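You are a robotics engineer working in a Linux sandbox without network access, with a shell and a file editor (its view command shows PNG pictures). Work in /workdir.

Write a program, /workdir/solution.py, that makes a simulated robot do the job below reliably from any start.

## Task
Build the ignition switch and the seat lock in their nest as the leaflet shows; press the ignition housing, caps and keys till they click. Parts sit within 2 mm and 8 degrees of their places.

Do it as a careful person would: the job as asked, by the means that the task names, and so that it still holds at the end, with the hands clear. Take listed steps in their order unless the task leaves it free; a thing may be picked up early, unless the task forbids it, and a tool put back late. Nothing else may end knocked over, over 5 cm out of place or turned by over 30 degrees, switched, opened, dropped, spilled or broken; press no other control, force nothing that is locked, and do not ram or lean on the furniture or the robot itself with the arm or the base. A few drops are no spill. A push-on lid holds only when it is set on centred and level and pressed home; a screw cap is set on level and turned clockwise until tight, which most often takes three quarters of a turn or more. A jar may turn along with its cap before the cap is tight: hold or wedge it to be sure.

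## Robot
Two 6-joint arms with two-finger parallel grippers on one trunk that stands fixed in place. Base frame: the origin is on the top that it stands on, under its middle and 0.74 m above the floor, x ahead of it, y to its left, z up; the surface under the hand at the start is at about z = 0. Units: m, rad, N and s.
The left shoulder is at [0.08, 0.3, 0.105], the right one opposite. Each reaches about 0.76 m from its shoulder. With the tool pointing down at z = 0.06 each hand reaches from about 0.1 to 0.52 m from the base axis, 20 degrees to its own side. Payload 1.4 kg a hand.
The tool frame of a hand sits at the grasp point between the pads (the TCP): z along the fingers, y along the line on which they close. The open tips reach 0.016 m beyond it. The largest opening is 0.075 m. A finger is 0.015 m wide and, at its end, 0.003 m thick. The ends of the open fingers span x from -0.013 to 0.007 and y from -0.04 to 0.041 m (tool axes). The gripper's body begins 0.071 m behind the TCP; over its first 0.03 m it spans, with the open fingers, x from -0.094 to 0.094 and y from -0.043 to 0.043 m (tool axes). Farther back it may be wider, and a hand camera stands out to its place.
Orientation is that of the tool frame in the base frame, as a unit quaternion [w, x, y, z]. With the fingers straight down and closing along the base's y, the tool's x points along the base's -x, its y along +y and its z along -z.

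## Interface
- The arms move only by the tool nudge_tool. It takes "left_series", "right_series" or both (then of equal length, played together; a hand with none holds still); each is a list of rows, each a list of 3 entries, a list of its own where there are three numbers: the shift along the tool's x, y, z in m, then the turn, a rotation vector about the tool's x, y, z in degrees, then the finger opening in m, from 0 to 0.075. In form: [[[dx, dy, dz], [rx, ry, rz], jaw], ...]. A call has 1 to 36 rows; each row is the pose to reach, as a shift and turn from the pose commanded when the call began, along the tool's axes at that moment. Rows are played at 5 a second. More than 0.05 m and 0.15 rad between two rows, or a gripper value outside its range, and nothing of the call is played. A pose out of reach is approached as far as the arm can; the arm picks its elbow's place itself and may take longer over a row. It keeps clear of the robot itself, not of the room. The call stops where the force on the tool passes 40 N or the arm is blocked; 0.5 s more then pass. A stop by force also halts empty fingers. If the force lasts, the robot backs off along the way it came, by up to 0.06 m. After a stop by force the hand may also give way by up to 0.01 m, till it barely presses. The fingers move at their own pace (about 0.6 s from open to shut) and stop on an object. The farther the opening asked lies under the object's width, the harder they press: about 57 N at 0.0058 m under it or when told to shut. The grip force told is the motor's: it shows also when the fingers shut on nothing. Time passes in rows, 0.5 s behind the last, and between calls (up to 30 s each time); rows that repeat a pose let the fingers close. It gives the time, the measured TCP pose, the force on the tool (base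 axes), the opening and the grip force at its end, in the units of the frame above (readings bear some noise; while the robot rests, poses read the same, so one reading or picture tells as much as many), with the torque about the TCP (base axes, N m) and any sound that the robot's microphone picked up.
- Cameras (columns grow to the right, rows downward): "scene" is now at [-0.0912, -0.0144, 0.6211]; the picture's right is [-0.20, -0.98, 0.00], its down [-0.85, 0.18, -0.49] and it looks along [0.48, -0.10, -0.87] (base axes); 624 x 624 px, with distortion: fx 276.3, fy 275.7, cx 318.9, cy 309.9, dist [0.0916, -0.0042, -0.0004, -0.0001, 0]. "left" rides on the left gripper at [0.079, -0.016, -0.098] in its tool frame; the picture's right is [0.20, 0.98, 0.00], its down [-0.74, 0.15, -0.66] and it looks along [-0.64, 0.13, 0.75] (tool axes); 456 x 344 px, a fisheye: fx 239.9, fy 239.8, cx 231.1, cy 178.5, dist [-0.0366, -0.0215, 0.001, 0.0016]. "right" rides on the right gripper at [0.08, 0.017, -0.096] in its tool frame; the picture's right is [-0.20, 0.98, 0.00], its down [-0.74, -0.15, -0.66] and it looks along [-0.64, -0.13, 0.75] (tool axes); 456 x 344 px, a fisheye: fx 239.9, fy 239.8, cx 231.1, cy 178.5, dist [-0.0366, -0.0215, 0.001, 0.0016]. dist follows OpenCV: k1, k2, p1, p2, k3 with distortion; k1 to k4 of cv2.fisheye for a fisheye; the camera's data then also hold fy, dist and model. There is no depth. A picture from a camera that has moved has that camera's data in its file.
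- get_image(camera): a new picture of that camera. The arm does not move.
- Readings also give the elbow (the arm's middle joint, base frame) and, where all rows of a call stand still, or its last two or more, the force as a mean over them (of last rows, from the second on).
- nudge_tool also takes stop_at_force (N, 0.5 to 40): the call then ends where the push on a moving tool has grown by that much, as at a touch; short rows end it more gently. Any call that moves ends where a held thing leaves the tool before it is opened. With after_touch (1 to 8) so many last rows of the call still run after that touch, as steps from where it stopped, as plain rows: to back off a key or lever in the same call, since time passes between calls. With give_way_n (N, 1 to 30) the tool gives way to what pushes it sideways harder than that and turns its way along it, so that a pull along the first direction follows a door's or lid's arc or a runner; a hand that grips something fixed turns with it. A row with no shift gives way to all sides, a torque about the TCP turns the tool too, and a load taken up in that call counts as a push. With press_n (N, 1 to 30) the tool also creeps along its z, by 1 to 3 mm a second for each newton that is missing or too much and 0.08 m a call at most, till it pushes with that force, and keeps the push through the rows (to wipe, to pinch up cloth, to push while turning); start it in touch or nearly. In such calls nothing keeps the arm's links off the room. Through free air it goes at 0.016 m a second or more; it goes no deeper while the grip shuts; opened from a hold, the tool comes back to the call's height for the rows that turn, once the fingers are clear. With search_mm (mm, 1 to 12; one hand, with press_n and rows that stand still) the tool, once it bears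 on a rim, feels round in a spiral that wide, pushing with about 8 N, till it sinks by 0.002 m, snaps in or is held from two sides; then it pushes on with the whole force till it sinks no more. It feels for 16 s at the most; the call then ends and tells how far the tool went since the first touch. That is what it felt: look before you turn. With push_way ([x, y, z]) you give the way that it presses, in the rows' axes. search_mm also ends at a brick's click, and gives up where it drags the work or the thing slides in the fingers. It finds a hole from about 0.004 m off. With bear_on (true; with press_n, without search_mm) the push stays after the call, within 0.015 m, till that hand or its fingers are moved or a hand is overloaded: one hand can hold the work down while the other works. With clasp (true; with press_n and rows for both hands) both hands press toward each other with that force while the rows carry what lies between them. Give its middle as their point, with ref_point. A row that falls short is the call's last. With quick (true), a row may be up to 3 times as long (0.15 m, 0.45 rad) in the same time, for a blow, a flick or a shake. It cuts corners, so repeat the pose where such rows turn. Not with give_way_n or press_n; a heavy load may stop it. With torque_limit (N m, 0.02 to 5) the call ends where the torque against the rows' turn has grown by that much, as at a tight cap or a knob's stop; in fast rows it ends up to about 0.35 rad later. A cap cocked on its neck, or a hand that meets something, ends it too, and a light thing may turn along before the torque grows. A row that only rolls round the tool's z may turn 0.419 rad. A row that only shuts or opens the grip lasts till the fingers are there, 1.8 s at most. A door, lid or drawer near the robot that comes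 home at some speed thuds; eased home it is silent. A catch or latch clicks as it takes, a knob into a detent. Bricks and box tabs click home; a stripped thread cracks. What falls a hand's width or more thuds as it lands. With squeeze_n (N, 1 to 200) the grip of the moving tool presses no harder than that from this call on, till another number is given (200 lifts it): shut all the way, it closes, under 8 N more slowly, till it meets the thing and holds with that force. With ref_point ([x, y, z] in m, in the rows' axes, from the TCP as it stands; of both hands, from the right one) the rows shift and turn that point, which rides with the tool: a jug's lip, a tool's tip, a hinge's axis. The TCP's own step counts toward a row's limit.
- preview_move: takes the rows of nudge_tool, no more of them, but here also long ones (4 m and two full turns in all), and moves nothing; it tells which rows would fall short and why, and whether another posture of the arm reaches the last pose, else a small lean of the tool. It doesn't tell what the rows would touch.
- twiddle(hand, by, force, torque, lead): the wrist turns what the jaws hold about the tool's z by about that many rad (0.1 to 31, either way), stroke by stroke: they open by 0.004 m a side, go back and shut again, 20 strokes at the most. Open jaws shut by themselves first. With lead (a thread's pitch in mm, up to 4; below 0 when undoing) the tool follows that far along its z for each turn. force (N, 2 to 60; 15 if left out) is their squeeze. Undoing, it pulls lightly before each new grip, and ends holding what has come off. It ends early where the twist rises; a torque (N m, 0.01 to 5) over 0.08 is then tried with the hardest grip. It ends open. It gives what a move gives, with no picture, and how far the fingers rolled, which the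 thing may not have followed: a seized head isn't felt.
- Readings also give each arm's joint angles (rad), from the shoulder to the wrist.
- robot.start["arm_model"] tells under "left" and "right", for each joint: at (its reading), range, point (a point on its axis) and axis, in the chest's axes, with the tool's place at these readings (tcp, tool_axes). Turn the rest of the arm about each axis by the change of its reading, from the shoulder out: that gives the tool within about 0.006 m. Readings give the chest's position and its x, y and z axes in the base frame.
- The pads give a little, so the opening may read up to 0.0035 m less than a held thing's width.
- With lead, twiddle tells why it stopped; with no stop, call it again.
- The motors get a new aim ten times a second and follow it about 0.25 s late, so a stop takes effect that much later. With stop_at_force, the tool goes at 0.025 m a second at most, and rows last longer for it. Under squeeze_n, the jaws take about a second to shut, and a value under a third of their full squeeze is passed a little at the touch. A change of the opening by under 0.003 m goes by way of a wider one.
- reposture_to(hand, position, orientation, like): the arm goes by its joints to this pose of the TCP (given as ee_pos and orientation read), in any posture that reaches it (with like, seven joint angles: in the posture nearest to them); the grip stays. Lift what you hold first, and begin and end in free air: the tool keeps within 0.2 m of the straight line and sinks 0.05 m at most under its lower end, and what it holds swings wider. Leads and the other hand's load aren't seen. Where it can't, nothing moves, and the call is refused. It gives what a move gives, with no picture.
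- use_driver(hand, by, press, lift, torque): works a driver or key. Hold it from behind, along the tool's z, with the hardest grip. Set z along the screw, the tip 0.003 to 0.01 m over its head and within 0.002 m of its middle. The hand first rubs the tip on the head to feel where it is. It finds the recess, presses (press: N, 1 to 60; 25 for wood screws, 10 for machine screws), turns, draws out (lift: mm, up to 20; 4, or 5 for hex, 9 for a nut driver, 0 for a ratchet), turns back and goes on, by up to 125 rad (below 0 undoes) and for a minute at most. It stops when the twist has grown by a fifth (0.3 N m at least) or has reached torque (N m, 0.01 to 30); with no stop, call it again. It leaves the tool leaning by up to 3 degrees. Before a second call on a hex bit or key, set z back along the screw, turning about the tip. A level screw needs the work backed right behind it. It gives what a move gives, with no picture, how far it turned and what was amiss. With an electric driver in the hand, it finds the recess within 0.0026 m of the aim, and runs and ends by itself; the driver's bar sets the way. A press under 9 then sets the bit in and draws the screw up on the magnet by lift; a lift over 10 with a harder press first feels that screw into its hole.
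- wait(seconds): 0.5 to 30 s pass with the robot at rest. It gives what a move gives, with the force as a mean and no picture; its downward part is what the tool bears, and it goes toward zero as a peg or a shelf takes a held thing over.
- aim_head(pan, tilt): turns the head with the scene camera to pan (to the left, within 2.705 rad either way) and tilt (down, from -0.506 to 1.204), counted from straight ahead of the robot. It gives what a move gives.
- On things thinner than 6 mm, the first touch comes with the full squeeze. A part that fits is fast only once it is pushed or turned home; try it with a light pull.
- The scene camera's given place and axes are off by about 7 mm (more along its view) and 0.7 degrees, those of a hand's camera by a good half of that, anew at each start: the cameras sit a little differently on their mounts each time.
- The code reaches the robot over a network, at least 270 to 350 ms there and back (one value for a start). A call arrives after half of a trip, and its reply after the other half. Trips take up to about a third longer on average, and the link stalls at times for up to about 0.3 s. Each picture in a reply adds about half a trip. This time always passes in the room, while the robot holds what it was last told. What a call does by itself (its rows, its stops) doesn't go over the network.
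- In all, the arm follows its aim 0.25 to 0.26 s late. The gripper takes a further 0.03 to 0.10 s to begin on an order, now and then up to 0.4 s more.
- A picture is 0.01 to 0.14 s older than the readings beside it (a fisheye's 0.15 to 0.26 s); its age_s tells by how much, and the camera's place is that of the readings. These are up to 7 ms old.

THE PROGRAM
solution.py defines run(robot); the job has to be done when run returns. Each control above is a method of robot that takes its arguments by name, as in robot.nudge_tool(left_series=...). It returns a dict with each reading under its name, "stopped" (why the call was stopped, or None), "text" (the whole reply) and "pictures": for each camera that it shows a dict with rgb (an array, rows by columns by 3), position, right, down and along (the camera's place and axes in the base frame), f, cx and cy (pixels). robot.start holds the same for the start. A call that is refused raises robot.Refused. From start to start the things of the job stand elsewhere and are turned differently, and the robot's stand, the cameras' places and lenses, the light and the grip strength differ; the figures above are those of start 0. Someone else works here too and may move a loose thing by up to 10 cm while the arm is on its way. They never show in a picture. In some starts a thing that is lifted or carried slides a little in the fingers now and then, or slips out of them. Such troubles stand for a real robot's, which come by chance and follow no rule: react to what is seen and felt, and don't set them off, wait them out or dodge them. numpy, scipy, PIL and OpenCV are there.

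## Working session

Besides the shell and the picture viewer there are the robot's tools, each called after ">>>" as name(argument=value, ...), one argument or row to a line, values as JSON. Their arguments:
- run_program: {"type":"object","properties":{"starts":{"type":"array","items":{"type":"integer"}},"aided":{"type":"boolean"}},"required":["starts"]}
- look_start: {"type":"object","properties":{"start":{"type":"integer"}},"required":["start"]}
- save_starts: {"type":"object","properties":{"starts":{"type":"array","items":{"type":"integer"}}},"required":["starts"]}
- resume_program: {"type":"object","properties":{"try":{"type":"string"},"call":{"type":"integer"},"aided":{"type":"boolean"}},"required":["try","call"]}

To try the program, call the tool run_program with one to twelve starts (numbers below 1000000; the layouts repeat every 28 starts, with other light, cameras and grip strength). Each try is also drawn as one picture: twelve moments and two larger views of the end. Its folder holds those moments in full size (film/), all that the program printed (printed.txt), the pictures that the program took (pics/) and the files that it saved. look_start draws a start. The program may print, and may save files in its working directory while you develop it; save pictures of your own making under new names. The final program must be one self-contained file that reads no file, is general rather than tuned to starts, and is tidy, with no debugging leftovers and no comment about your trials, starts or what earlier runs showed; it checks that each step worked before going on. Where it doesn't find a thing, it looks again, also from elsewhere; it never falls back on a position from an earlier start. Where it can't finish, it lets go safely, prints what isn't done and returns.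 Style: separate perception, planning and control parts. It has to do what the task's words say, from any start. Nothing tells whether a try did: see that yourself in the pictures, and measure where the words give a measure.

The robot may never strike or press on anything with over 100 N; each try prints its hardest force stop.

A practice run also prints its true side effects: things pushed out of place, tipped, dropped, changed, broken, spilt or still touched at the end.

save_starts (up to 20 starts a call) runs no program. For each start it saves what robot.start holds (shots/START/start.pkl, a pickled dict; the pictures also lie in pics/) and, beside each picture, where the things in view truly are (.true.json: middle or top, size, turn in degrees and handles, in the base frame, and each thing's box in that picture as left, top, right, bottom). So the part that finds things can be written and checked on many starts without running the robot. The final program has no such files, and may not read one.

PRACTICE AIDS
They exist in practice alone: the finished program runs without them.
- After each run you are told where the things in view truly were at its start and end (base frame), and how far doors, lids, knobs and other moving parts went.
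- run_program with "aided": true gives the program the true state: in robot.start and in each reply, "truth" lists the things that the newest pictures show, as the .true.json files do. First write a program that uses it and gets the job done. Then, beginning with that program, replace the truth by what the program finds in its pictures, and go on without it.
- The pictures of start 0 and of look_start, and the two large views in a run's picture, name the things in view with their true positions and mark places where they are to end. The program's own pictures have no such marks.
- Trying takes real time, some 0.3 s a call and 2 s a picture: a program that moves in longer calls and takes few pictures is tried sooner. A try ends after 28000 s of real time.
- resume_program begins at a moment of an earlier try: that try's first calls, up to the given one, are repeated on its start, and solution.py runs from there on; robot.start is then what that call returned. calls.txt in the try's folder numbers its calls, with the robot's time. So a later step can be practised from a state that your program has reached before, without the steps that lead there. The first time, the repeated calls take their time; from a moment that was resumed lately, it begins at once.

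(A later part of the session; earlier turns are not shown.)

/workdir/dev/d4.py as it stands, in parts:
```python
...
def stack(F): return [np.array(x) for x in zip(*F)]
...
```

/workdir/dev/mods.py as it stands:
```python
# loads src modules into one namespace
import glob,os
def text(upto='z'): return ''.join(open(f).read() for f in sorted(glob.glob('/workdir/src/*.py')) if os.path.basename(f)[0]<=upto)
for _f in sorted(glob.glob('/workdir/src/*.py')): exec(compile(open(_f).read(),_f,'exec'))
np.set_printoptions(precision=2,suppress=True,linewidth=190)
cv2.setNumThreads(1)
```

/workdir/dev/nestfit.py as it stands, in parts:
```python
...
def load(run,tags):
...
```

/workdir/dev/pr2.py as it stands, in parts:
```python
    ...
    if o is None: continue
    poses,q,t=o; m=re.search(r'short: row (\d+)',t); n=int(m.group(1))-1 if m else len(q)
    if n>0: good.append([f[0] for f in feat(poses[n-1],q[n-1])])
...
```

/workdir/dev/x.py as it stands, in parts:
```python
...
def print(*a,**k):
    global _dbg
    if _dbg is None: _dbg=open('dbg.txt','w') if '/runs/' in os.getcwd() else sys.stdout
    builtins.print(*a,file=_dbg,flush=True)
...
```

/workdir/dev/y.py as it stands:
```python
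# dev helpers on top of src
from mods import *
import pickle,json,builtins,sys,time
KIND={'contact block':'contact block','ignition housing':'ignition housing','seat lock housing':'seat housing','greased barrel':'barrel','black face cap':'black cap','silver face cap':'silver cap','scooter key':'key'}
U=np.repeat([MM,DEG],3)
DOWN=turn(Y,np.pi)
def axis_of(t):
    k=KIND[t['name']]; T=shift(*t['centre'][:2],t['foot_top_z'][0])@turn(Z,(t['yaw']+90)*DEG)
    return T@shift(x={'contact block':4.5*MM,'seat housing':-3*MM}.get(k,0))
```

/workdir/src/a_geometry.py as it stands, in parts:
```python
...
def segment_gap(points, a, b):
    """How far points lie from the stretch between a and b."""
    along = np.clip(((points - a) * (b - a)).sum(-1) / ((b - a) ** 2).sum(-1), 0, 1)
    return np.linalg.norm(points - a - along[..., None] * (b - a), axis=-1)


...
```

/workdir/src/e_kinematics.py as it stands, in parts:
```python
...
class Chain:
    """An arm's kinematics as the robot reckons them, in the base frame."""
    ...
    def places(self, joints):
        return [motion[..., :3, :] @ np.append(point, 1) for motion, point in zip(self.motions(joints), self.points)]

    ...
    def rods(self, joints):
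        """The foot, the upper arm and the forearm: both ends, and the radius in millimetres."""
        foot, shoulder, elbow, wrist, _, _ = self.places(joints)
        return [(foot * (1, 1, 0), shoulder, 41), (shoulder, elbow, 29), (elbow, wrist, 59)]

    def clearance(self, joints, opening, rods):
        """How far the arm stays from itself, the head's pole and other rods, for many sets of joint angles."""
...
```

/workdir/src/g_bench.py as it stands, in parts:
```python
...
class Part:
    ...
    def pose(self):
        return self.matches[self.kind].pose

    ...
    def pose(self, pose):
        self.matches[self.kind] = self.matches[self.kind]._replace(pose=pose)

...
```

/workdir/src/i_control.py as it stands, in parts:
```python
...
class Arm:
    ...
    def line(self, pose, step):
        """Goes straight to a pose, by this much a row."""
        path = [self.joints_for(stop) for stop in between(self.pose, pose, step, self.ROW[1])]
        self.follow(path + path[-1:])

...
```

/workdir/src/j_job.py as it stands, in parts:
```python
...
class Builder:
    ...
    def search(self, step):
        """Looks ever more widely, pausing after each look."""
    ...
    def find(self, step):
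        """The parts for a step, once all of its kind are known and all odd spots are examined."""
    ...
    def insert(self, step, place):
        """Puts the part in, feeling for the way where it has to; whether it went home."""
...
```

```bash
cd /workdir/dev; cat > h8.py <<'E'
from y import *
import re
np.set_printoptions(precision=0,suppress=True,linewidth=170)
out,ch=pickle.load(open('../runs/028_start11/probe.pkl','rb'))
def balls(c,Q,op=.034):
    m=(c.BALLS[:,:3]*MM+np.outer(c.BALLS[:,4],Y)*op)*(1,np.sign(c.points[0,1]),1)
    return np.insert(m,3,1,axis=1)@np.swapaxes(c.pose(Q)[:,:3],1,2)
k=0
for hand,n,Q,oq,t in out:
    if 'body' not in t: continue
    i=int(re.search(r'row (\d+)',t)[1])-1; c=ch[hand]; o=ch['left' if hand=='right' else 'right']; k+=1
    b=balls(c,Q[i:i+1])[0]/MM
    if k%3==0: print(hand[0],n,i,'cl %.0f'%(c.clearance(Q[i:i+1],.034,o.rods(oq))[0]/MM),'tcp',c.pose(Q[i])[:3,3]/MM,'rail',b[4],b[5],'cam',b[8],'wrist',c.places(Q[i])[4]/MM)
E
python h8.py
```

```text
l 6 26 cl 38 tcp [ 180. -156.   53.] rail [  76. -188.   70.] [ 88. -99.  73.] cam [ 204. -145.  191.] wrist [  60. -183.  178.]
l 10 26 cl 40 tcp [ 135. -169.   48.] rail [  36. -190.   91.] [  57. -103.   87.] cam [ 194. -157.  174.] wrist [  51. -181.  200.]
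l 15 28 cl 40 tcp [  63. -174.   70.] rail [ -34. -172.  121.] [  5. -92. 112.] cam [ 134. -174.  190.] wrist [  -5. -166.  229.]
l 30 25 cl 34 tcp [ 155. -131.   14.] rail [  90. -202.   66.] [  57. -118.   60.] cam [208. -82. 134.] wrist [  86. -188.  170.]
l 35 29 cl 40 tcp [ 119. -158.   48.] rail [  19. -173.   91.] [ 51. -89.  98.] cam [ 181. -172.  173.] wrist [  41. -182.  201.]
l 45 29 cl 20 tcp [ 121. -189.   51.] rail [  21. -217.   86.] [  32. -129.   74.] cam [ 164. -157.  180.] wrist [  16. -196.  192.]
l 50 26 cl 37 tcp [ 170. -147.   71.] rail [  68. -186.   73.] [ 73. -97.  82.] cam [ 178. -143.  211.] wrist [  35. -189.  175.]
l 60 27 cl 42 tcp [ 103. -162.   62.] rail [   4. -193.   98.] [  16. -103.   94.] cam [ 152. -144.  192.] wrist [   3. -183.  205.]
l 81 24 cl 28 tcp [ 65. 142.  38.] rail [ 65.  76. 125.] [ 31. 157. 141.] cam [184. 204.  78.] wrist [148. 103. 188.]
l 158 28 cl 52 tcp [  50. -143.   38.] rail [114. -73.  93.] [ 143. -158.   94.] cam [ -15. -184.  155.] wrist [ 112. -161.  200.]
l 199 29 cl 9 tcp [126. 148.  33.] rail [ 38. 114.  89.] [ 50. 204.  89.] cam [204. 156. 149.] wrist [ 68. 117. 195.]
l 214 26 cl 33 tcp [ 43. 151.  51.] rail [142. 113.  77.] [77. 50. 79.] cam [  7. 165. 185.] wrist [129.  39. 171.]
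l 232 27 cl 32 tcp [ 48. 152.  63.] rail [150. 112.  52.] [85. 49. 54.] cam [ 49. 129. 202.] wrist [165.  19. 121.]
l 257 25 cl 20 tcp [101. 195.  40.] rail [187. 127.  41.] [106.  86.  41.] cam [ 85. 187. 179.] wrist [177.  44. 117.]
l 294 28 cl 55 tcp [  38. -141.   34.] rail [136. -93.  42.] [ 139. -183.   44.] cam [  28. -156.  173.] wrist [ 178. -172.  141.]
r 7 28 cl 20 tcp [ 154. -163.  102.] rail [  63. -102.  101.] [  51. -187.   74.] cam [ 123. -218.  227.] wrist [ -17. -131.  163.]
r 15 25 cl 23 tcp [ 160. -156.   81.] rail [ 72. -89.  77.] [  52. -177.   71.] cam [ 143. -180.  218.] wrist [  7. -93. 157.]
r 20 26 cl 26 tcp [ 112. -151.   42.] rail [ 45. -77.  87.] [   5. -154.   64.] cam [ 129. -218.  164.] wrist [  -3. -101.  177.]
r 31 27 cl 16 tcp [ 116. -162.   65.] rail [ 42. -85.  91.] [   6. -165.   72.] cam [ 116. -214.  195.] wrist [ -20. -102.  174.]
r 34 26 cl 31 tcp [ 122. -127.   54.] rail [ 18. -99.  75.] [  31. -188.   68.] cam [ 148. -152.  189.] wrist [ -10. -117.  174.]
r 39 24 cl 6 tcp [ 116. -105.   91.] rail [ 42. -38. 135.] [   9. -117.  110.] cam [ 135. -173.  212.] wrist [ -1. -65. 226.]
r 42 22 cl 5 tcp [ 110. -114.   30.] rail [ 18. -68.  68.] [  20. -158.   75.] cam [ 166. -121.  158.] wrist [ 17. -65. 174.]
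r 49 29 cl 25 tcp [ 132. -139.   89.] rail [  28. -104.   90.] [  37. -192.   75.] cam [ 125. -183.  222.] wrist [ -30. -135.  170.]
r 54 27 cl 34 tcp [  65. -132.   31.] rail [ -34. -115.   75.] [  -8. -201.   75.] cam [ 127. -132.  156.] wrist [ -31. -120.  180.]
r 72 27 cl 43 tcp [ 73. 140.  35.] rail [112. 115. 134.] [ 73. 195. 130.] cam [-57.  99.  69.] wrist [  8. 158. 202.]
r 120 29 cl 22 tcp [118. 177.  56.] rail [ 22. 202. 104.] [ 42. 114. 104.] cam [185. 173. 179.] wrist [ 43. 200. 213.]
r 143 27 cl 44 tcp [ 32. 122.  39.] rail [136. 111.  70.] [105. 196.  73.] cam [-13. 121. 172.] wrist [133. 191. 172.]
r 188 28 cl 46 tcp [ 70. 181.  55.] rail [106. 212. 153.] [ 27. 169. 155.] cam [119.  50.  71.] wrist [116. 138. 229.]
r 262 28 cl 24 tcp [ 60. 143.  61.] rail [156. 138. 114.] [118. 219. 114.] cam [-13. 128. 179.] wrist [124. 209. 217.]
r 275 23 cl 24 tcp [114. 173.  75.] rail [150. 164. 178.] [ 74. 212. 169.] cam [23. 68. 91.] wrist [ 57. 142. 248.]
```

```bash
cd /workdir/dev; cat > h9.py <<'E'
from y import *
import re
from scipy.optimize import minimize
np.set_printoptions(precision=1,suppress=True,linewidth=170)
out,ch=pickle.load(open('../runs/028_start11/probe.pkl','rb'))
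def balls(c,Q,op=.034):
    m=(c.BALLS[:,:3]*MM+np.outer(c.BALLS[:,4],Y)*op)*(1,np.sign(c.points[0,1]),1)
    B=np.insert(m,3,1,axis=1)@np.swapaxes(c.pose(Q)[:,:3],1,2); p=c.places(Q)
    return np.concatenate([B,np.stack([p[5],p[4],p[3]],1)],1)
R=np.append(Chain.BALLS[:,3],(30,60,30))*MM
good,bad=[],[]
for hand,n,Q,oq,t in out:
    c=ch[hand]; b=balls(c,Q); b[...,1]=np.abs(b[...,1])
    if 'body' in t:
        i=int(re.search(r'row (\d+)',t)[1])-1; bad.append(b[i]); good+=list(b[max(0,i-6):i])
    elif 'short' not in t: good+=list(b[-9::2])
good,bad=np.array(good),np.array(bad); print(len(good),len(bad))
def gap(b,x): return (segment_gap(b,x[:3]*MM,x[3:6]*MM)-R).min(1)/MM-x[6]
def loss(x): return np.log1p(np.maximum(gap(bad,x)+1,0)).sum()+np.log1p(np.maximum(1-gap(good,x),0)).sum()
for x0 in ([0,0,105,80,300,105,10],[0,0,105,60,300,64,10],[0,0,81,60,300,64,10]):
    x0=np.array(x0,float); print(x0,np.percentile(gap(bad,x0),[0,10,50,90,100]),np.percentile(gap(good,x0),[0,1,5,10]))
    r=minimize(loss,x0,method='Nelder-Mead',options=dict(maxfev=1500,initial_simplex=np.vstack([x0,x0+10*np.eye(7)])))
    print(' ->',r.x,round(r.fun,1),np.percentile(gap(bad,r.x),[0,10,50,90,100]),np.percentile(gap(good,r.x),[0,1,5,10]))
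print(np.bincount((segment_gap(bad,r.x[:3]*MM,r.x[3:6]*MM)-R).argmin(1)))
E
python h9.py
```

```text
3085 90
[  0.   0. 105.  80. 300. 105.  10.] [-47.2 -32.8 -21.5   1.3  29.2] [-59.4 -33.9 -26.1 -20.6]
 -> [  9.7   4.2  98.   94.6 317.9  99.2 -26.9] 260.0 [-2.6  3.7 15.3 31.8 55.5] [-11.6   2.7   9.5  14.9]
[  0.   0. 105.  60. 300.  64.  10.] [-39.8 -31.8 -17.3   5.6  33.6] [-40.1 -33.8 -23.9 -16.8]
 -> [ 15.8  10.  102.4  75.7 345.8  48.6 -25.8] 254.3 [-1.   3.6 16.4 37.7 59.3] [-4.   2.6 10.5 17.9]
[  0.   0.  81.  60. 300.  64.  10.] [-37.6 -31.2 -14.8  11.3  32.4] [-37.7 -30.8 -20.9 -11.4]
 -> [  8.4  13.6  69.4  75.6 287.8  65.8 -20.2] 249.4 [-6.1 -1.7 15.5 31.4 47.5] [-7.7  1.8 12.  19.7]
[ 2 11  7 16 23 25  2  0  3  1]
```

```bash
cd /workdir/dev; sed -i '/^def gap/,$d' h9.py; cat >> h9.py <<'E'
G=np.mgrid[-100:161:10,0:301:10,0:301:10].reshape(3,-1).T*MM
from scipy.spatial import cKDTree
from scipy.spatial.distance import cdist
left=np.ones(len(bad),bool)
free=np.min([cKDTree(good[:,k]).query(G)[0]-R[k] for k in range(13)],0)
D=np.min([cdist(G,bad[:,k])-R[k] for k in range(13)],0)
for it in range(3):
    hit=(D<free[:,None])&left; j=hit.sum(1).argmax(); print('all',G[j]/MM,free[j]/MM,hit[j].sum()); left&=~hit[j]
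left=np.ones(len(bad),bool)
F=[cKDTree(good[:,k]).query(G)[0] for k in range(13)]; D=[cdist(G,bad[:,k]) for k in range(13)]
for it in range(7):
    n,k,j=max((h.max(),k,h.argmax()) for k in range(13) for h in [((D[k]<F[k][:,None])&left).sum(1)])
    print('ball',k,G[j]/MM,F[k][j]/MM,n); left&=~(D[k][j]<F[k][j])
print({t[t.find('(row'):][8:40] for *_,t in out if 'short' in t})
E
python h9.py
```

```text
3085 90
all [ 50. 210.  40.] 12.905481682442074 15
all [ 80. 190.  60.] -10.317520808070437 9
all [ 10. 190.  20.] 14.64420000508326 7
ball 5 [ 50. 210.  30.] 50.38508597460278 12
ball 2 [ 70. 220.  80.] 38.67243479121049 10
ball 1 [ 40. 240.  10.] 67.04792232969193 10
ball 4 [ 80. 190.  50.] 26.460610249016057 9
ball 3 [  0. 280.  30.] 124.25259416361656 7
ball 4 [-100.  200.   30.] 116.74365389571932 4
ball 4 [ 40. 200.  50.] 38.48724963836649 4
{' the arm would meet the other ar', " the arm would meet the robot's "}
```

```bash
cd /workdir/dev; sed -i '/^G=np.mgrid/,$d' h9.py; sed -i 's/; b\[...,1\]=np.abs(b\[...,1\])/; b[...,1]*=1 if hand=="left" else -1/' h9.py; cat >> h9.py <<'E'
im=np.full((900,1400,3),255,np.uint8)
for j,ks in enumerate(([0,1],[4,5],[8])):
  for S,col in ((good,(0,190,0)),(bad,(0,0,255))):
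    for p in S[:,ks].reshape(-1,3)/MM:
        if p[2]<(60,100,100)[j]: cv2.circle(im,(int(400-p[1]*1.2),int(j*300+240-p[0]*1.2)),2,col,-1) if p[0]<190 else 0
        if 110<abs(p[1])<190: cv2.circle(im,(int(1000+p[0]*1.5),int(j*300+290-p[2]*1.5)),2,col,-1) if p[2]<190 else 0
  for y in (-300,0,300): cv2.circle(im,(int(400-y*1.2),int(j*300+240-(60 if y else 0)*1.2)),45,(0,0,0),1)
  cv2.line(im,(1000,j*300+290),(1000,j*300+140),(0,0,0)); cv2.line(im,(1000,j*300+290),(1150,j*300+290),(0,0,0))
cv2.imwrite('/tmp/a.png',im)
from collections import Counter
print(Counter(re.sub(r'[\d.]+(, )?','',t)[:110] for *_,t in out).most_common(8))
E
python h9.py
```

```text
3085 90
[('every row is in reach', 509), ("left hand would fall short: row  (row : the arm would meet the robot's body; short by  m and  rad; no clear po", 43), ("right hand would fall short: row  (row : the arm would meet the robot's body; short by  m and  rad; no clear p", 41), ("right hand would fall short: row  (row : the arm would meet the robot's body; short by  m and  rad; another po", 4), ("left hand would fall short: row  (row : the arm would meet the robot's body; short by  m and  rad; another pos", 2), ('left hand would fall short: row  (row : the arm would meet the other arm; short by  m and  rad; another postur', 1)]
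```

View /tmp/a.png

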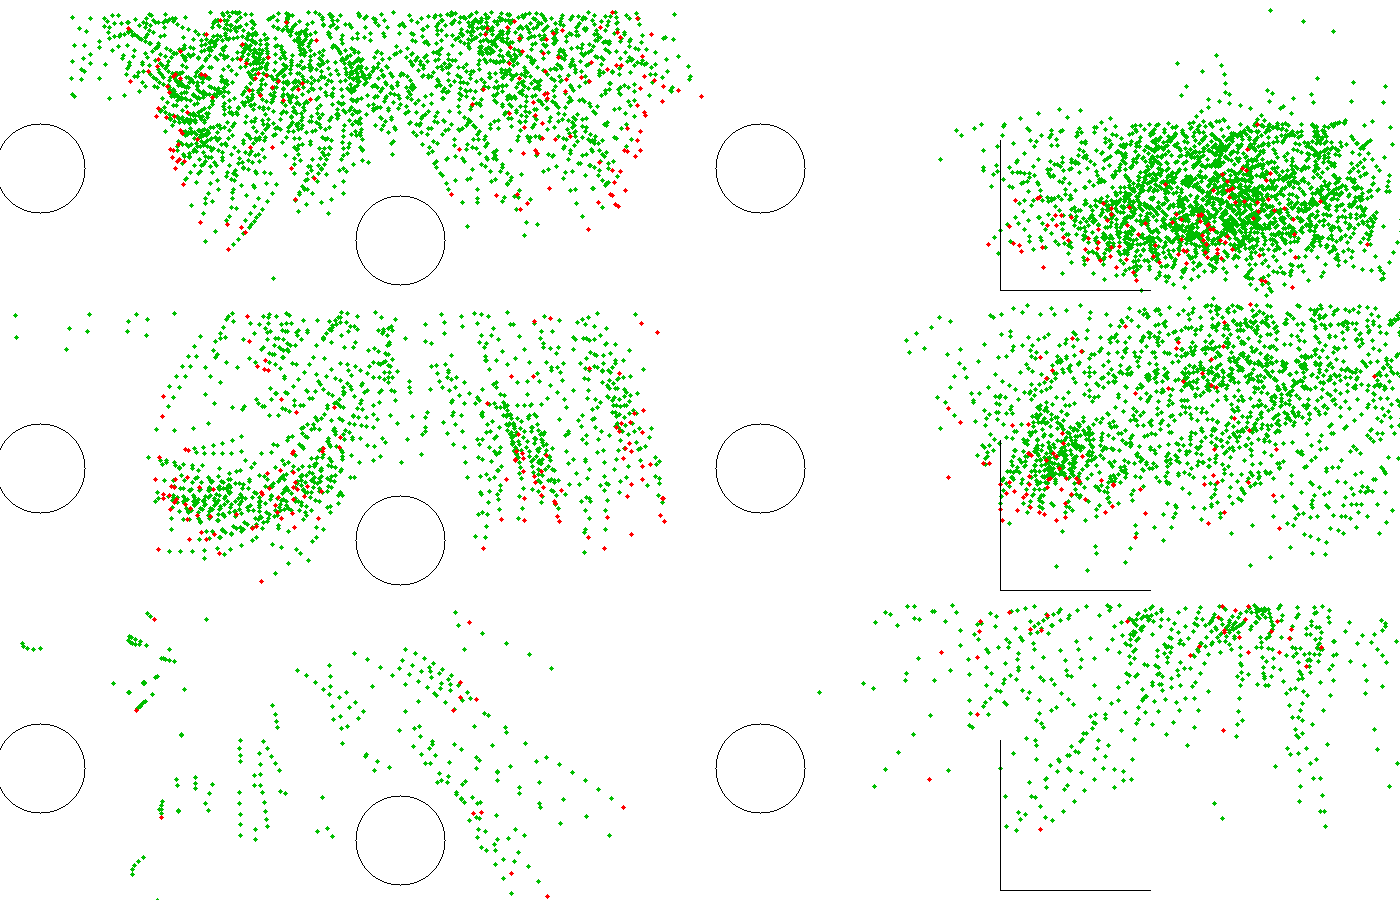

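```bash
cd /workdir/dev; cat > h9.py <<'E'
from y import *
import re
from scipy.optimize import minimize
np.set_printoptions(precision=1,suppress=True,linewidth=170)
out,ch=pickle.load(open('../runs/028_start11/probe.pkl','rb'))
good,bad=[],[]; M=np.diag([1,-1,1,1.])
for hand,n,Q,oq,t in out:
    c=ch[hand]; b=c.pose(Q)
    if hand=='right': b=M@b@M
    if 'body' in t:
        i=int(re.search(r'row (\d+)',t)[1])-1; bad.append(b[i]); good+=list(b[max(0,i-6):i])
    elif 'short' not in t: good+=list(b[-9::2])
good,bad=np.array(good),np.array(bad)
if __name__=='__main__':
  P=np.mgrid[-100:101:20,-60:61:20,-260:21:20].reshape(3,-1).T*MM
  W=lambda T,p:T[:,:3,:3]@p+T[:,:3,3]
  from scipy.spatial import cKDTree
  from scipy.spatial.distance import cdist
  for side in (1,-1):
    g,b=good[good[:,1,3]*side>0],bad[bad[:,1,3]*side>0]; print(side,len(g),len(b))
    G=np.mgrid[-60:121:15,0:331:15,-30:151:15].reshape(3,-1).T*MM*(1,side,1)
    F=np.array([cKDTree(W(g,p)).query(G)[0] for p in P]); H=np.array([cdist(G,W(b,p))<f[:,None] for p,f in zip(P,F)]); left=np.ones(len(b),bool)
    for it in range(5):
        c=H[:,:,left].sum(2); i,j=np.unravel_index(c.argmax(),c.shape); print(' tool',P[i]/MM,'obst',G[j]/MM,'r %.0f'%(F[i,j]/MM),c.max()); left&=~H[i,j]
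E
python h9.py
```

```text
1 1886 44
 tool [-20.   0. -40.] obst [ 60. 210.  60.] r 73 14
 tool [-100.  -60.  -40.] obst [ 45. 210.   0.] r 43 9
 tool [-20.  20. -80.] obst [ 90. 135. 105.] r 15 5
 tool [-100.    0. -220.] obst [ 75. 255. 150.] r 145 3
 tool [-40.   0.  20.] obst [ 60. 180. -15.] r 53 3
-1 1199 46
 tool [-60.  40.   0.] obst [  45. -210.  -15.] r 62 12
 tool [  0. -20. -20.] obst [  60. -210.   60.] r 54 11
 tool [-80.  60. -40.] obst [  90. -225.   15.] r 41 8
 tool [  80.   40. -120.] obst [ 120. -180.  -15.] r 136 5
 tool [-100.  -40. -180.] obst [ -15. -105.  150.] r 15 3
```

```bash
cd /workdir/dev; cat > h10.py <<'E'
from h9 import *
m=Chain.BALLS[:,:3]*MM+np.outer(Chain.BALLS[:,4],Y)*.034; R=Chain.BALLS[:,3]
def balls(T):
    b=(np.insert(m,3,1,axis=1)@np.swapaxes(T[:,:3],1,2))/MM; b[...,1]=np.abs(b[...,1]); return b
g,b=balls(good),balls(bad)
def gaps(b,x):
    d=np.maximum(np.array([x[0],x[2],-100])-b,b-np.array([x[1],500,x[3]]))
    return np.linalg.norm(np.maximum(d,0),axis=-1)+np.minimum(d.max(-1),0)-R-x[4]
gap=lambda b,x:gaps(b,x).min(1)
def loss(x): return np.log1p(np.maximum(gap(b,x)+1,0)).sum()+np.log1p(np.maximum(1-gap(g,x),0)).sum()
for x0 in ([20,100,198,60,0],[20,100,198,30,20],[0,80,210,40,10]):
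    x0=np.array(x0,float)
    r=minimize(loss,x0,method='Nelder-Mead',options=dict(maxfev=800,initial_simplex=np.vstack([x0,x0+10*np.eye(5)])))
    print(' ->',r.x,round(r.fun,1),np.percentile(gap(b,r.x),[0,10,25,50,90,100]),np.percentile(gap(g,r.x),[0,1,5,10]))
for i in np.argsort(-gap(b,r.x))[:14]: print('%.0f'%gap(b,r.x)[i],bad[i][:3,3]/MM,'z',bad[i][:3,2]*10,'x',bad[i][:3,0]*10)
for hand,n,Q,oq,t in out[:400]:
    if 'body' in t and n>60: print(hand,n,t[20:170])
E
python h10.py | cut -c1-170 | head -30
```

```text
 -> [ 20.2  81.8 206.7  40.8  11.4] 106.1 [-15.3  -7.7  -5.   -1.3  12.5  53.3] [-12.6   1.4  10.4  17.6]
 -> [ 13.9  78.7 210.1  36.4  16.8] 103.0 [-16.4  -7.7  -5.5  -2.    9.6  53.2] [-14.6   1.1   9.8  17.3]
 -> [ 10.8  80.7 207.3  38.9  13.3] 102.7 [-16.2  -7.7  -5.3  -1.6  10.5  52.9] [-13.9   1.3  10.   17.3]
53 [ 44.8 -84.3  48.6] z [-6.8 -0.1 -7.3] x [ 7.3  0.7 -6.8]
52 [116.1 105.4  90.8] z [ 4.2 -1.1 -9. ] x [8.3 4.5 3.3]
47 [ 148.8 -120.8   63.4] z [ 6.8 -4.1 -6.1] x [-4.8  3.7 -7.9]
36 [140.3 109.8  77.5] z [ 5.   0.5 -8.6] x [ 8.7 -0.5  5. ]
19 [110.  114.3  30.1] z [ 2.6  0.8 -9.6] x [ 9.6 -0.4  2.6]
19 [128.4 156.3  80.7] z [ 4.9  1.6 -8.6] x [6.4 6.  4.8]
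18 [ 119.1 -177.5   42.4] z [ 1.6 -1.4 -9.8] x [9.9 0.7 1.5]
16 [ 105.2 -175.1   40.2] z [-1.  -3.9 -9.2] x [ 1.9  8.9 -4. ]
13 [ 134.7 -169.5   47.8] z [ 2.5 -1.1 -9.6] x [ 9.4 -2.1  2.7]
10 [ 117.6 -177.1   56.3] z [ 1.9 -0.4 -9.8] x [ 9.6 -2.2  1.9]
9 [ 74.6 -92.8  -4.6] z [ 0.1  2.1 -9.8] x [9.9 1.  0.3]
8 [126.4 147.7  32.8] z [ 1.  -0.1 -9.9] x [ 9.9 -1.4  1. ]
7 [ 119.  -158.    47.9] z [ 2.2  0.  -9.8] x [ 9.1 -3.6  2. ]
7 [  60.4 -142.7   60.6] z [-1.2  0.5 -9.9] x [-9.   4.2  1.3]
left 67  short: row 27, 28, 29, 30 (row 27: the arm would meet the robot's body; short by 0.013 m and 0.017 rad; no clear posture reaches the last pose from h
left 75  short: row 29, 30 (row 29: the arm would meet the robot's body; short by 0.006 m and 0.035 rad; another posture of the arm reaches the last pose)
left 81  short: row 25, 26, 27, 28, 29, 30 (row 25: the arm would meet the robot's body; short by 0.005 m and 0.052 rad; no clear posture reaches the last pos
left 96  short: row 27, 28, 29, 30 (row 27: the arm would meet the robot's body; short by 0.009 m and 0.087 rad; no clear posture reaches the last pose from h
left 156  short: row 28, 29, 30 (row 28: the arm would meet the robot's body; short by 0.007 m and 0.0 rad; no clear posture reaches the last pose from here; i
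left 158  short: row 29, 30 (row 29: the arm would meet the robot's body; short by 0.004 m and 0.017 rad; no clear posture reaches the last pose from here)
left 189  short: row 26, 27, 28, 29, 30 (row 26: the arm would meet the robot's body; short by 0.013 m and 0.052 rad; no clear posture reaches the last pose fr
left 198  short: row 28, 29, 30 (row 28: the arm would meet the robot's body; short by 0.008 m and 0.052 rad; no clear posture reaches the last pose from here;
left 199  short: row 30 (row 30: the arm would meet the robot's body; short by 0.007 m and 0.105 rad; no clear posture reaches the last pose from here; it does
left 206  short: row 30 (row 30: the arm would meet the robot's body; short by 0.004 m and 0.035 rad; no clear posture reaches the last pose from here; it does
left 209  short: row 27, 28, 29, 30 (row 27: the arm would meet the robot's body; short by 0.013 m and 0.035 rad; no clear posture reaches the last pose from h
left 214  short: row 27, 28, 29, 30 (row 27: the arm would meet the robot's body; short by 0.004 m and 0.0 rad; no clear posture reaches the last pose from her
left 217  short: row 28, 29, 30 (row 28: the arm would meet the robot's body; short by 0.011 m and 0.052 rad; no clear posture reaches the last pose from here;
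```

```bash
cd /workdir && ls && wc -l src/*.py && cat dev/mk.py && cat src/e_kinematics.py
```

```text
dev
pics
runs
shots
solution.py
src
start0
   130 src/a_geometry.py
   164 src/b_shapes.py
   102 src/c_models.py
   273 src/d_vision.py
   266 src/e_kinematics.py
   120 src/f_survey.py
   712 src/g_bench.py
   464 src/h_planning.py
   208 src/i_control.py
   398 src/j_job.py
  2837 total
# mk.py final|dev : writes solution.py
import sys,glob
if sys.argv[1]=='final': t=''.join(open(f).read() for f in sorted(glob.glob('/workdir/src/*.py')))
else: t="import sys; sys.path.insert(0,'/workdir/dev')\nfrom w import run\n"
open('/workdir/solution.py','w').write(t)


# ======================================================================== perception: the arms' true poses

def read_pose(reply, hand):
    w, x, y, z = reply[f"{hand}_orientation"]
    return frame(Rotation.from_quat([x, y, z, w]).as_matrix(), reply[f"{hand}_ee_pos"])


class Chain:
    """An arm's kinematics as the robot reckons them, in the base frame."""

    # Rough masses of the links (kg), each taken to lie midway to the next joint.
    MASSES = np.array([0.1, 1.4, 1.0, 0.45, 0.4, 0.8])

    # What the robot keeps apart, in millimetres.  Balls on the left hand: middle, radius, and share in the opening.
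    BALLS = np.array([(5, 24, 12, 12, 0.5), (5, -24, 12, 12, -0.5), (-8, 29, -56, 28, 0.5), (-8, -29, -56, 28, -0.5),
                      (-77, 45, -64, 29, 0), (-77, -45, -64, 29, 0), (-46, 0, -110, 43, 0), (-41, -24, -207, 34, 0),
                      (87, -19, -108, 22, 0), (62, -6, -125, 24, 0)])
    POLE = [(np.array([29, 0, 0]) * MM, np.array([0, 0, 81]) * MM, 26),
            (np.array([0, 0, 81]) * MM, np.array([-182, 0, 624]) * MM, 14)]

    def __init__(self, start, hand):
        model = start["arm_model"][hand]
        chest = frame(np.array(start["chest axes"]).T, start["chest position"])
        self.hand = hand
        self.real = [i for i, axis in enumerate(model["axis"]) if any(axis)]
        self.rest = np.array(model["at"])[self.real]
        self.low, self.high = np.array(model["range"])[self.real].T
        self.axes = unit(np.array(model["axis"])[self.real]) @ chest[:3, :3].T
        self.points = apply(chest, np.array(model["point"])[self.real])
        self.screws = [np.pad(skew(axis) @ shift(*-point)[:3], ((0, 1), (0, 0))) for axis, point in zip(self.axes, self.points)]
        self.tool = chest @ frame(rotation(rotvec(np.array(model["tool_axes"]).T)), model["tcp"])

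    def forward(self, joints):
        """The tool's pose, and the joints' places and axes."""
        axes, origin = np.eye(3), np.zeros(3)
        places, directions = np.empty((6, 3)), np.empty((6, 3))
        for i, (axis, point, angle) in enumerate(zip(self.axes, self.points, joints - self.rest)):
            places[i], directions[i] = axes @ point + origin, axes @ axis
            axes = axes @ rotation(axis * angle)
            origin = places[i] - axes @ point
        return frame(axes, origin) @ self.tool, places, directions

    def motions(self, joints):
        """How each link has moved from rest, for one set of joint angles or many."""
        motion = np.eye(4)
        for screw, angle in zip(self.screws, (joints - self.rest).T[..., None, None]):
            motion = motion @ (np.eye(4) + np.sin(angle) * screw + (1 - np.cos(angle)) * screw @ screw)
            yield motion

    def pose(self, joints):
        return list(self.motions(joints))[-1] @ self.tool

    def places(self, joints):
        return [motion[..., :3, :] @ np.append(point, 1) for motion, point in zip(self.motions(joints), self.points)]

    def jacobian(self, joints):
        """The tool's pose, and its speed and spin for each joint."""
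        pose, places, directions = self.forward(joints)
        return pose, np.vstack([np.cross(directions, pose[:3, 3] - places).T, directions.T])

    def solve(self, poses):
        """The joint angles, elbow up, for one pose or many; NaN out of reach.  Limits are not looked at."""
        swivel, pitch, _, _, sideways, roll = self.axes
        foot, shoulder, elbow, wrist, pivot, hand = self.points
        centre = hand + roll * (roll @ (pivot - hand))
        motion = poses @ inverse(self.tool)
        goal, goal_roll, goal_side = (motion[..., :3, :3] @ v for v in (centre, roll, sideways))
        goal = goal + motion[..., :3, 3] - foot
        first = angle_about(swivel, centre - foot, goal)
        goal, goal_roll, goal_side = (rotated(v, swivel, -first) for v in (goal, goal_roll, goal_side))
        total = angle_about(pitch, np.cross(pitch, roll), np.cross(pitch, goal_roll))
        span = goal + foot - shoulder - rotated(centre - wrist, pitch, total)
        upper, lower = elbow - shoulder, wrist - elbow
        a, b = np.linalg.norm(upper), np.linalg.norm(lower)
        cosine = ((span ** 2).sum(-1) - a * a - b * b) / (2 * a * b)
        third = np.arccos(np.where(np.abs(cosine) <= 1, cosine, np.nan)) - angle_about(pitch, upper, lower)
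        second = angle_about(pitch, upper + rotated(lower, pitch, third), span)
        fifth = angle_about(sideways, roll, rotated(goal_roll, pitch, -total))
        sixth = angle_about(roll, sideways, rotated(rotated(goal_side, pitch, -total), sideways, -fifth))
        middle = (self.low + self.high) / 2
        return middle + wrap(self.rest + np.stack([first, second, third, total - second - third, fifth, sixth], -1) - middle)

    def read(self, reply):
        """The joint angles, sharpened by the finer reading of the tool's place."""
        joints = np.array(reply[f"{self.hand}_joint angles"])[self.real]
        pose, jacobian = self.jacobian(joints)
        lever = jacobian[:3]
        miss = np.array(reply[f"{self.hand}_ee_pos"]) - pose[:3, 3]
        return joints + lever.T @ np.linalg.solve(lever @ lever.T + 0.06 * np.eye(3), miss)

    def rods(self, joints):
        """The foot, the upper arm and the forearm: both ends, and the radius in millimetres."""
        foot, shoulder, elbow, wrist, _, _ = self.places(joints)
        return [(foot * (1, 1, 0), shoulder, 41), (shoulder, elbow, 29), (elbow, wrist, 59)]

    def clearance(self, joints, opening, rods):
        """How far the arm stays from itself, the head's pole and other rods, for many sets of joint angles."""
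        _, _, elbow, wrist, pivot, hand = self.places(joints)
        middles = (self.BALLS[:, :3] * MM + np.outer(self.BALLS[:, 4], Y) * opening) * (1, np.sign(self.points[0, 1]), 1)
        middles = np.insert(middles, 3, 1, axis=1) @ np.swapaxes(self.pose(joints)[:, :3], 1, 2)
        forearm = np.linspace(wrist, elbow, 6)[1:4]
        middles = np.concatenate([np.swapaxes(middles, 0, 1), [hand, pivot, wrist], forearm])
        radii = np.append(self.BALLS[:, 3], (30, 60, 30, 34, 34, 34))[:, None] * MM
        gaps = [segment_gap(middles[:count], a, b) - radii[:count] - radius * MM
                for group, count in ((self.rods(joints)[:2], -len(forearm)), (self.POLE + rods, None))
                for a, b, radius in group]
        return np.concatenate(gaps).min(0)

    def hulls(self, joints, margin):
        """Convex pieces that enclose the arm and its open hand, with a margin in millimetres."""
        pose, (foot, shoulder, elbow, wrist, _, hand), _ = self.forward(joints)
        links = ((foot, shoulder, 45), (shoulder, elbow, 40), (elbow, wrist, 70), (wrist, hand, 45))
        parts = hulls_of([Body(SHAPES["gripper"], pose), Body(finger_shape(WIDE_OPEN), pose)])
        return [grown([a, b], (radius + margin) * MM) for a, b, radius in links] + [grown(hull, margin * MM) for hull in parts]

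    def load(self, joints):
        """The torque of the arm's own weight on each joint."""
        pose, places, directions = self.forward(joints)
        middles = (places + np.vstack([places[1:], pose[:3, 3]])) / 2
        borne = np.triu(np.ones((6, 6))) * self.MASSES
        levers = borne @ middles - borne.sum(1)[:, None] * places
        return -9.81 * (directions[:, 0] * levers[:, 1] - directions[:, 1] * levers[:, 0])


# Joint readings, and the side (-1 to 1) on which each joint's play was last taken up.
Stance = namedtuple("Stance", "hand joints sides")
Sighting = namedtuple("Sighting", "stance load landmark seen weight")


class Calibration:
    """Learns from the hand cameras where the tools truly are in the world.

    The unknowns are the robot's pose in the world, each arm's errors, and the poses of
    the things sighted on the table.  All sightings are adjusted together.
    """

    # name: (expected values, their spreads)
    ARM_ERRORS = {
        "foot": (np.zeros(6), np.repeat([3 * MM, 0.009], 3)),
        "offset": (np.zeros(6), np.array([0.012, 0.012, 0.012, 0.04, 0.04, 0.04])),
        "sag": (np.array([0, 0, 0, 7, 7, 0]) * 1e-3, np.array([1, 1, 1, 4, 4, 1]) * 1e-3),
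        "play": (np.array([-2.3, -0.2, 0, -0.35, -1, -0.7]) * 1e-3, np.array([1, 0.3, 0.3, 1, 1, 1]) * 1e-3),
        "gain": (np.zeros(6), np.full(6, 0.006)),
        "mount": (np.zeros(6), np.repeat([4 * MM, 0.004], 3)),
    }
    STAND_SPREAD = np.array([20 * MM, 20 * MM, 6 * MM, 0.006, 0.006, 0.02])
    JITTER = np.repeat([0.2 * MM, 0.001], 3)     # what the model leaves unexplained in a tool's pose
    MID_JOINTS = np.array([0.8, 0.5, 1.3, 1.2, 1.57, 0])

    def __init__(self, chains, mounts, stand):
        self.chains, self.mounts, self.stand = chains, mounts, stand
        blocks = [(np.zeros(6), self.STAND_SPREAD)] + list(self.ARM_ERRORS.values()) * 2
        self.expected, self.spread = (np.concatenate(column) for column in zip(*blocks))
        self.values = self.expected.copy()
        self.covariance = np.diag(self.spread ** 2)
        size = 6 * len(self.ARM_ERRORS)
        self.slots = {hand: slice(6 + i * size, 6 + (i + 1) * size) for i, hand in enumerate(HANDS)}
        self.landmarks = []
        self.sightings = []

    def errors(self, hand):
        return dict(zip(self.ARM_ERRORS, self.values[self.slots[hand]].reshape(-1, 6)))

    def footing(self, hand):
        """The pose of the base frame in the world, as it holds for this arm."""
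        foot = frame(origin=self.chains[hand].points[0])
        return twist(self.values[:6]) @ self.stand @ foot @ twist(self.errors(hand)["foot"]) @ inverse(foot)

    def joint_errors(self, stance, load=None):
        errors = self.errors(stance.hand)
        load = self.chains[stance.hand].load(stance.joints) if load is None else load
        return (errors["offset"] + errors["sag"] * load + errors["play"] * stance.sides
                + errors["gain"] * (stance.joints - self.MID_JOINTS))

    def tool(self, stance):
        return self.footing(stance.hand) @ self.chains[stance.hand].pose(stance.joints + self.joint_errors(stance))

    def mount(self, hand):
        return twist(self.errors(hand)["mount"]) @ self.mounts[hand]

    def place(self, view):
        """Gives a hand camera's view the pose that now holds for it."""
        view.tool = self.tool(view.stance)
        view.pose = view.tool @ self.mount(view.stance.hand)
        view.fingers = [Body(finger_shape(view.opening), view.tool)]
        return view

    def joints_for(self, poses, stance):
        """The readings at which the tool truly has these poses, its joints' play lying as in the stance."""
        true = self.chains[stance.hand].solve(inverse(self.footing(stance.hand)) @ poses)
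        if true.ndim == 1 and np.isfinite(true).all():
            stance = stance._replace(joints=true - self.joint_errors(stance))
        return true - self.joint_errors(stance)

    def add_landmark(self, pose, spread):
        """A thing that stands still on the table; its number."""
        self.landmarks.append((pose, slice(len(self.values), len(self.values) + 6)))
        self.values, self.expected = np.append(self.values, np.zeros(6)), np.append(self.expected, np.zeros(6))
        self.spread = np.append(self.spread, spread)
        self.covariance = np.pad(self.covariance, (0, 6))
        self.covariance[-6:, -6:] = np.diag(np.square(spread))
        return len(self.landmarks) - 1

    def landmark(self, number):
        pose, slot = self.landmarks[number]
        return twist_about(pose, self.values[slot])

    def _predict(self, stance, load, landmark):
        """A thing's pose as the camera should see it (the fingers' for no landmark), with its slopes."""
        hand, slopes = stance.hand, np.zeros((6, len(self.values)))
        if landmark is None:
            slopes[:, self.slots[hand]][:, -6:] = -np.eye(6)
            return inverse(self.mount(hand)), slopes, np.zeros((6, 6))
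        chain, footing, thing = self.chains[hand], self.footing(hand), self.landmark(landmark)
        tool, places, directions = chain.forward(stance.joints + self.joint_errors(stance, load))
        back = inverse(thing) @ footing
        screws = adjoint(back) @ np.vstack([np.cross(places, directions).T, directions.T])
        by_tool = adjoint(back @ tool)
        slopes[:, :6] = -adjoint(inverse(thing))
        slopes[:, self.slots[hand]] = -np.hstack([
            adjoint(back @ frame(origin=chain.points[0])), screws, screws * load, screws * stance.sides,
            screws * (stance.joints - self.MID_JOINTS), by_tool])
        slopes[:, self.landmarks[landmark][1]] = adjoint(frame(thing[:3, :3].T))
        return inverse(back @ tool @ self.mount(hand)), slopes, by_tool * self.JITTER ** 2 @ by_tool.T

    def doubt(self, stance, landmark):
        """The covariance of a thing's pose, in its own axes, as seen from this stance."""
        _, slopes, jitter = self._predict(stance, self.chains[stance.hand].load(stance.joints), landmark)
        return slopes @ self.covariance @ slopes.T + jitter

    def add_sighting(self, stance, landmark, seen, covariance):
        """Takes in a thing's pose in the camera's frame, with the covariance in the thing's own axes."""
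        load = self.chains[stance.hand].load(stance.joints)
        weight = np.linalg.inv(covariance + self._predict(stance, load, landmark)[2])
        self.sightings.append(Sighting(stance, load, landmark, seen, weight))
        for _ in range(6):
            if self._adjust() < 1:
                break

    def _adjust(self):
        matrix = np.diag(self.spread ** -2)
        vector = (self.expected - self.values) / self.spread ** 2
        for sighting in self.sightings:
            predicted, slopes, _ = self._predict(sighting.stance, sighting.load, sighting.landmark)
            miss = untwist(inverse(predicted) @ sighting.seen)
            pull = slopes.T @ sighting.weight
            if sighting is not self.sightings[-1]:
                pull /= 1 + max(0, miss @ sighting.weight @ miss - 12) / 12
            matrix += pull @ slopes
            vector += pull @ miss
        self.covariance = np.linalg.inv(matrix)
        step = self.covariance @ vector
        self.values += step
        return step @ vector


def mounting(calibration, margin=0):
    """Convex pieces that enclose the head's pole and the arms' feet, with a margin in millimetres."""
    solids = [Cone(None, 0, 35, 54 + margin), block(None, 0, 95, 38, 38)]
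    for chain in calibration.chains.values():
        x, y, _ = chain.points[0] / MM
        solids += [block(None, 0, 12, 38 + margin, 102 + margin, x, y), Cone(None, 0, 150, 48 + margin, x=x, y=y)]
    pole = grown([(0, 0, 0.08), (-0.15, 0, 0.55)], (22 + 2 * margin) * MM)
    return [apply(calibration.stand, hull) for hull in [pole] + [solid.corners for solid in solids]]
```

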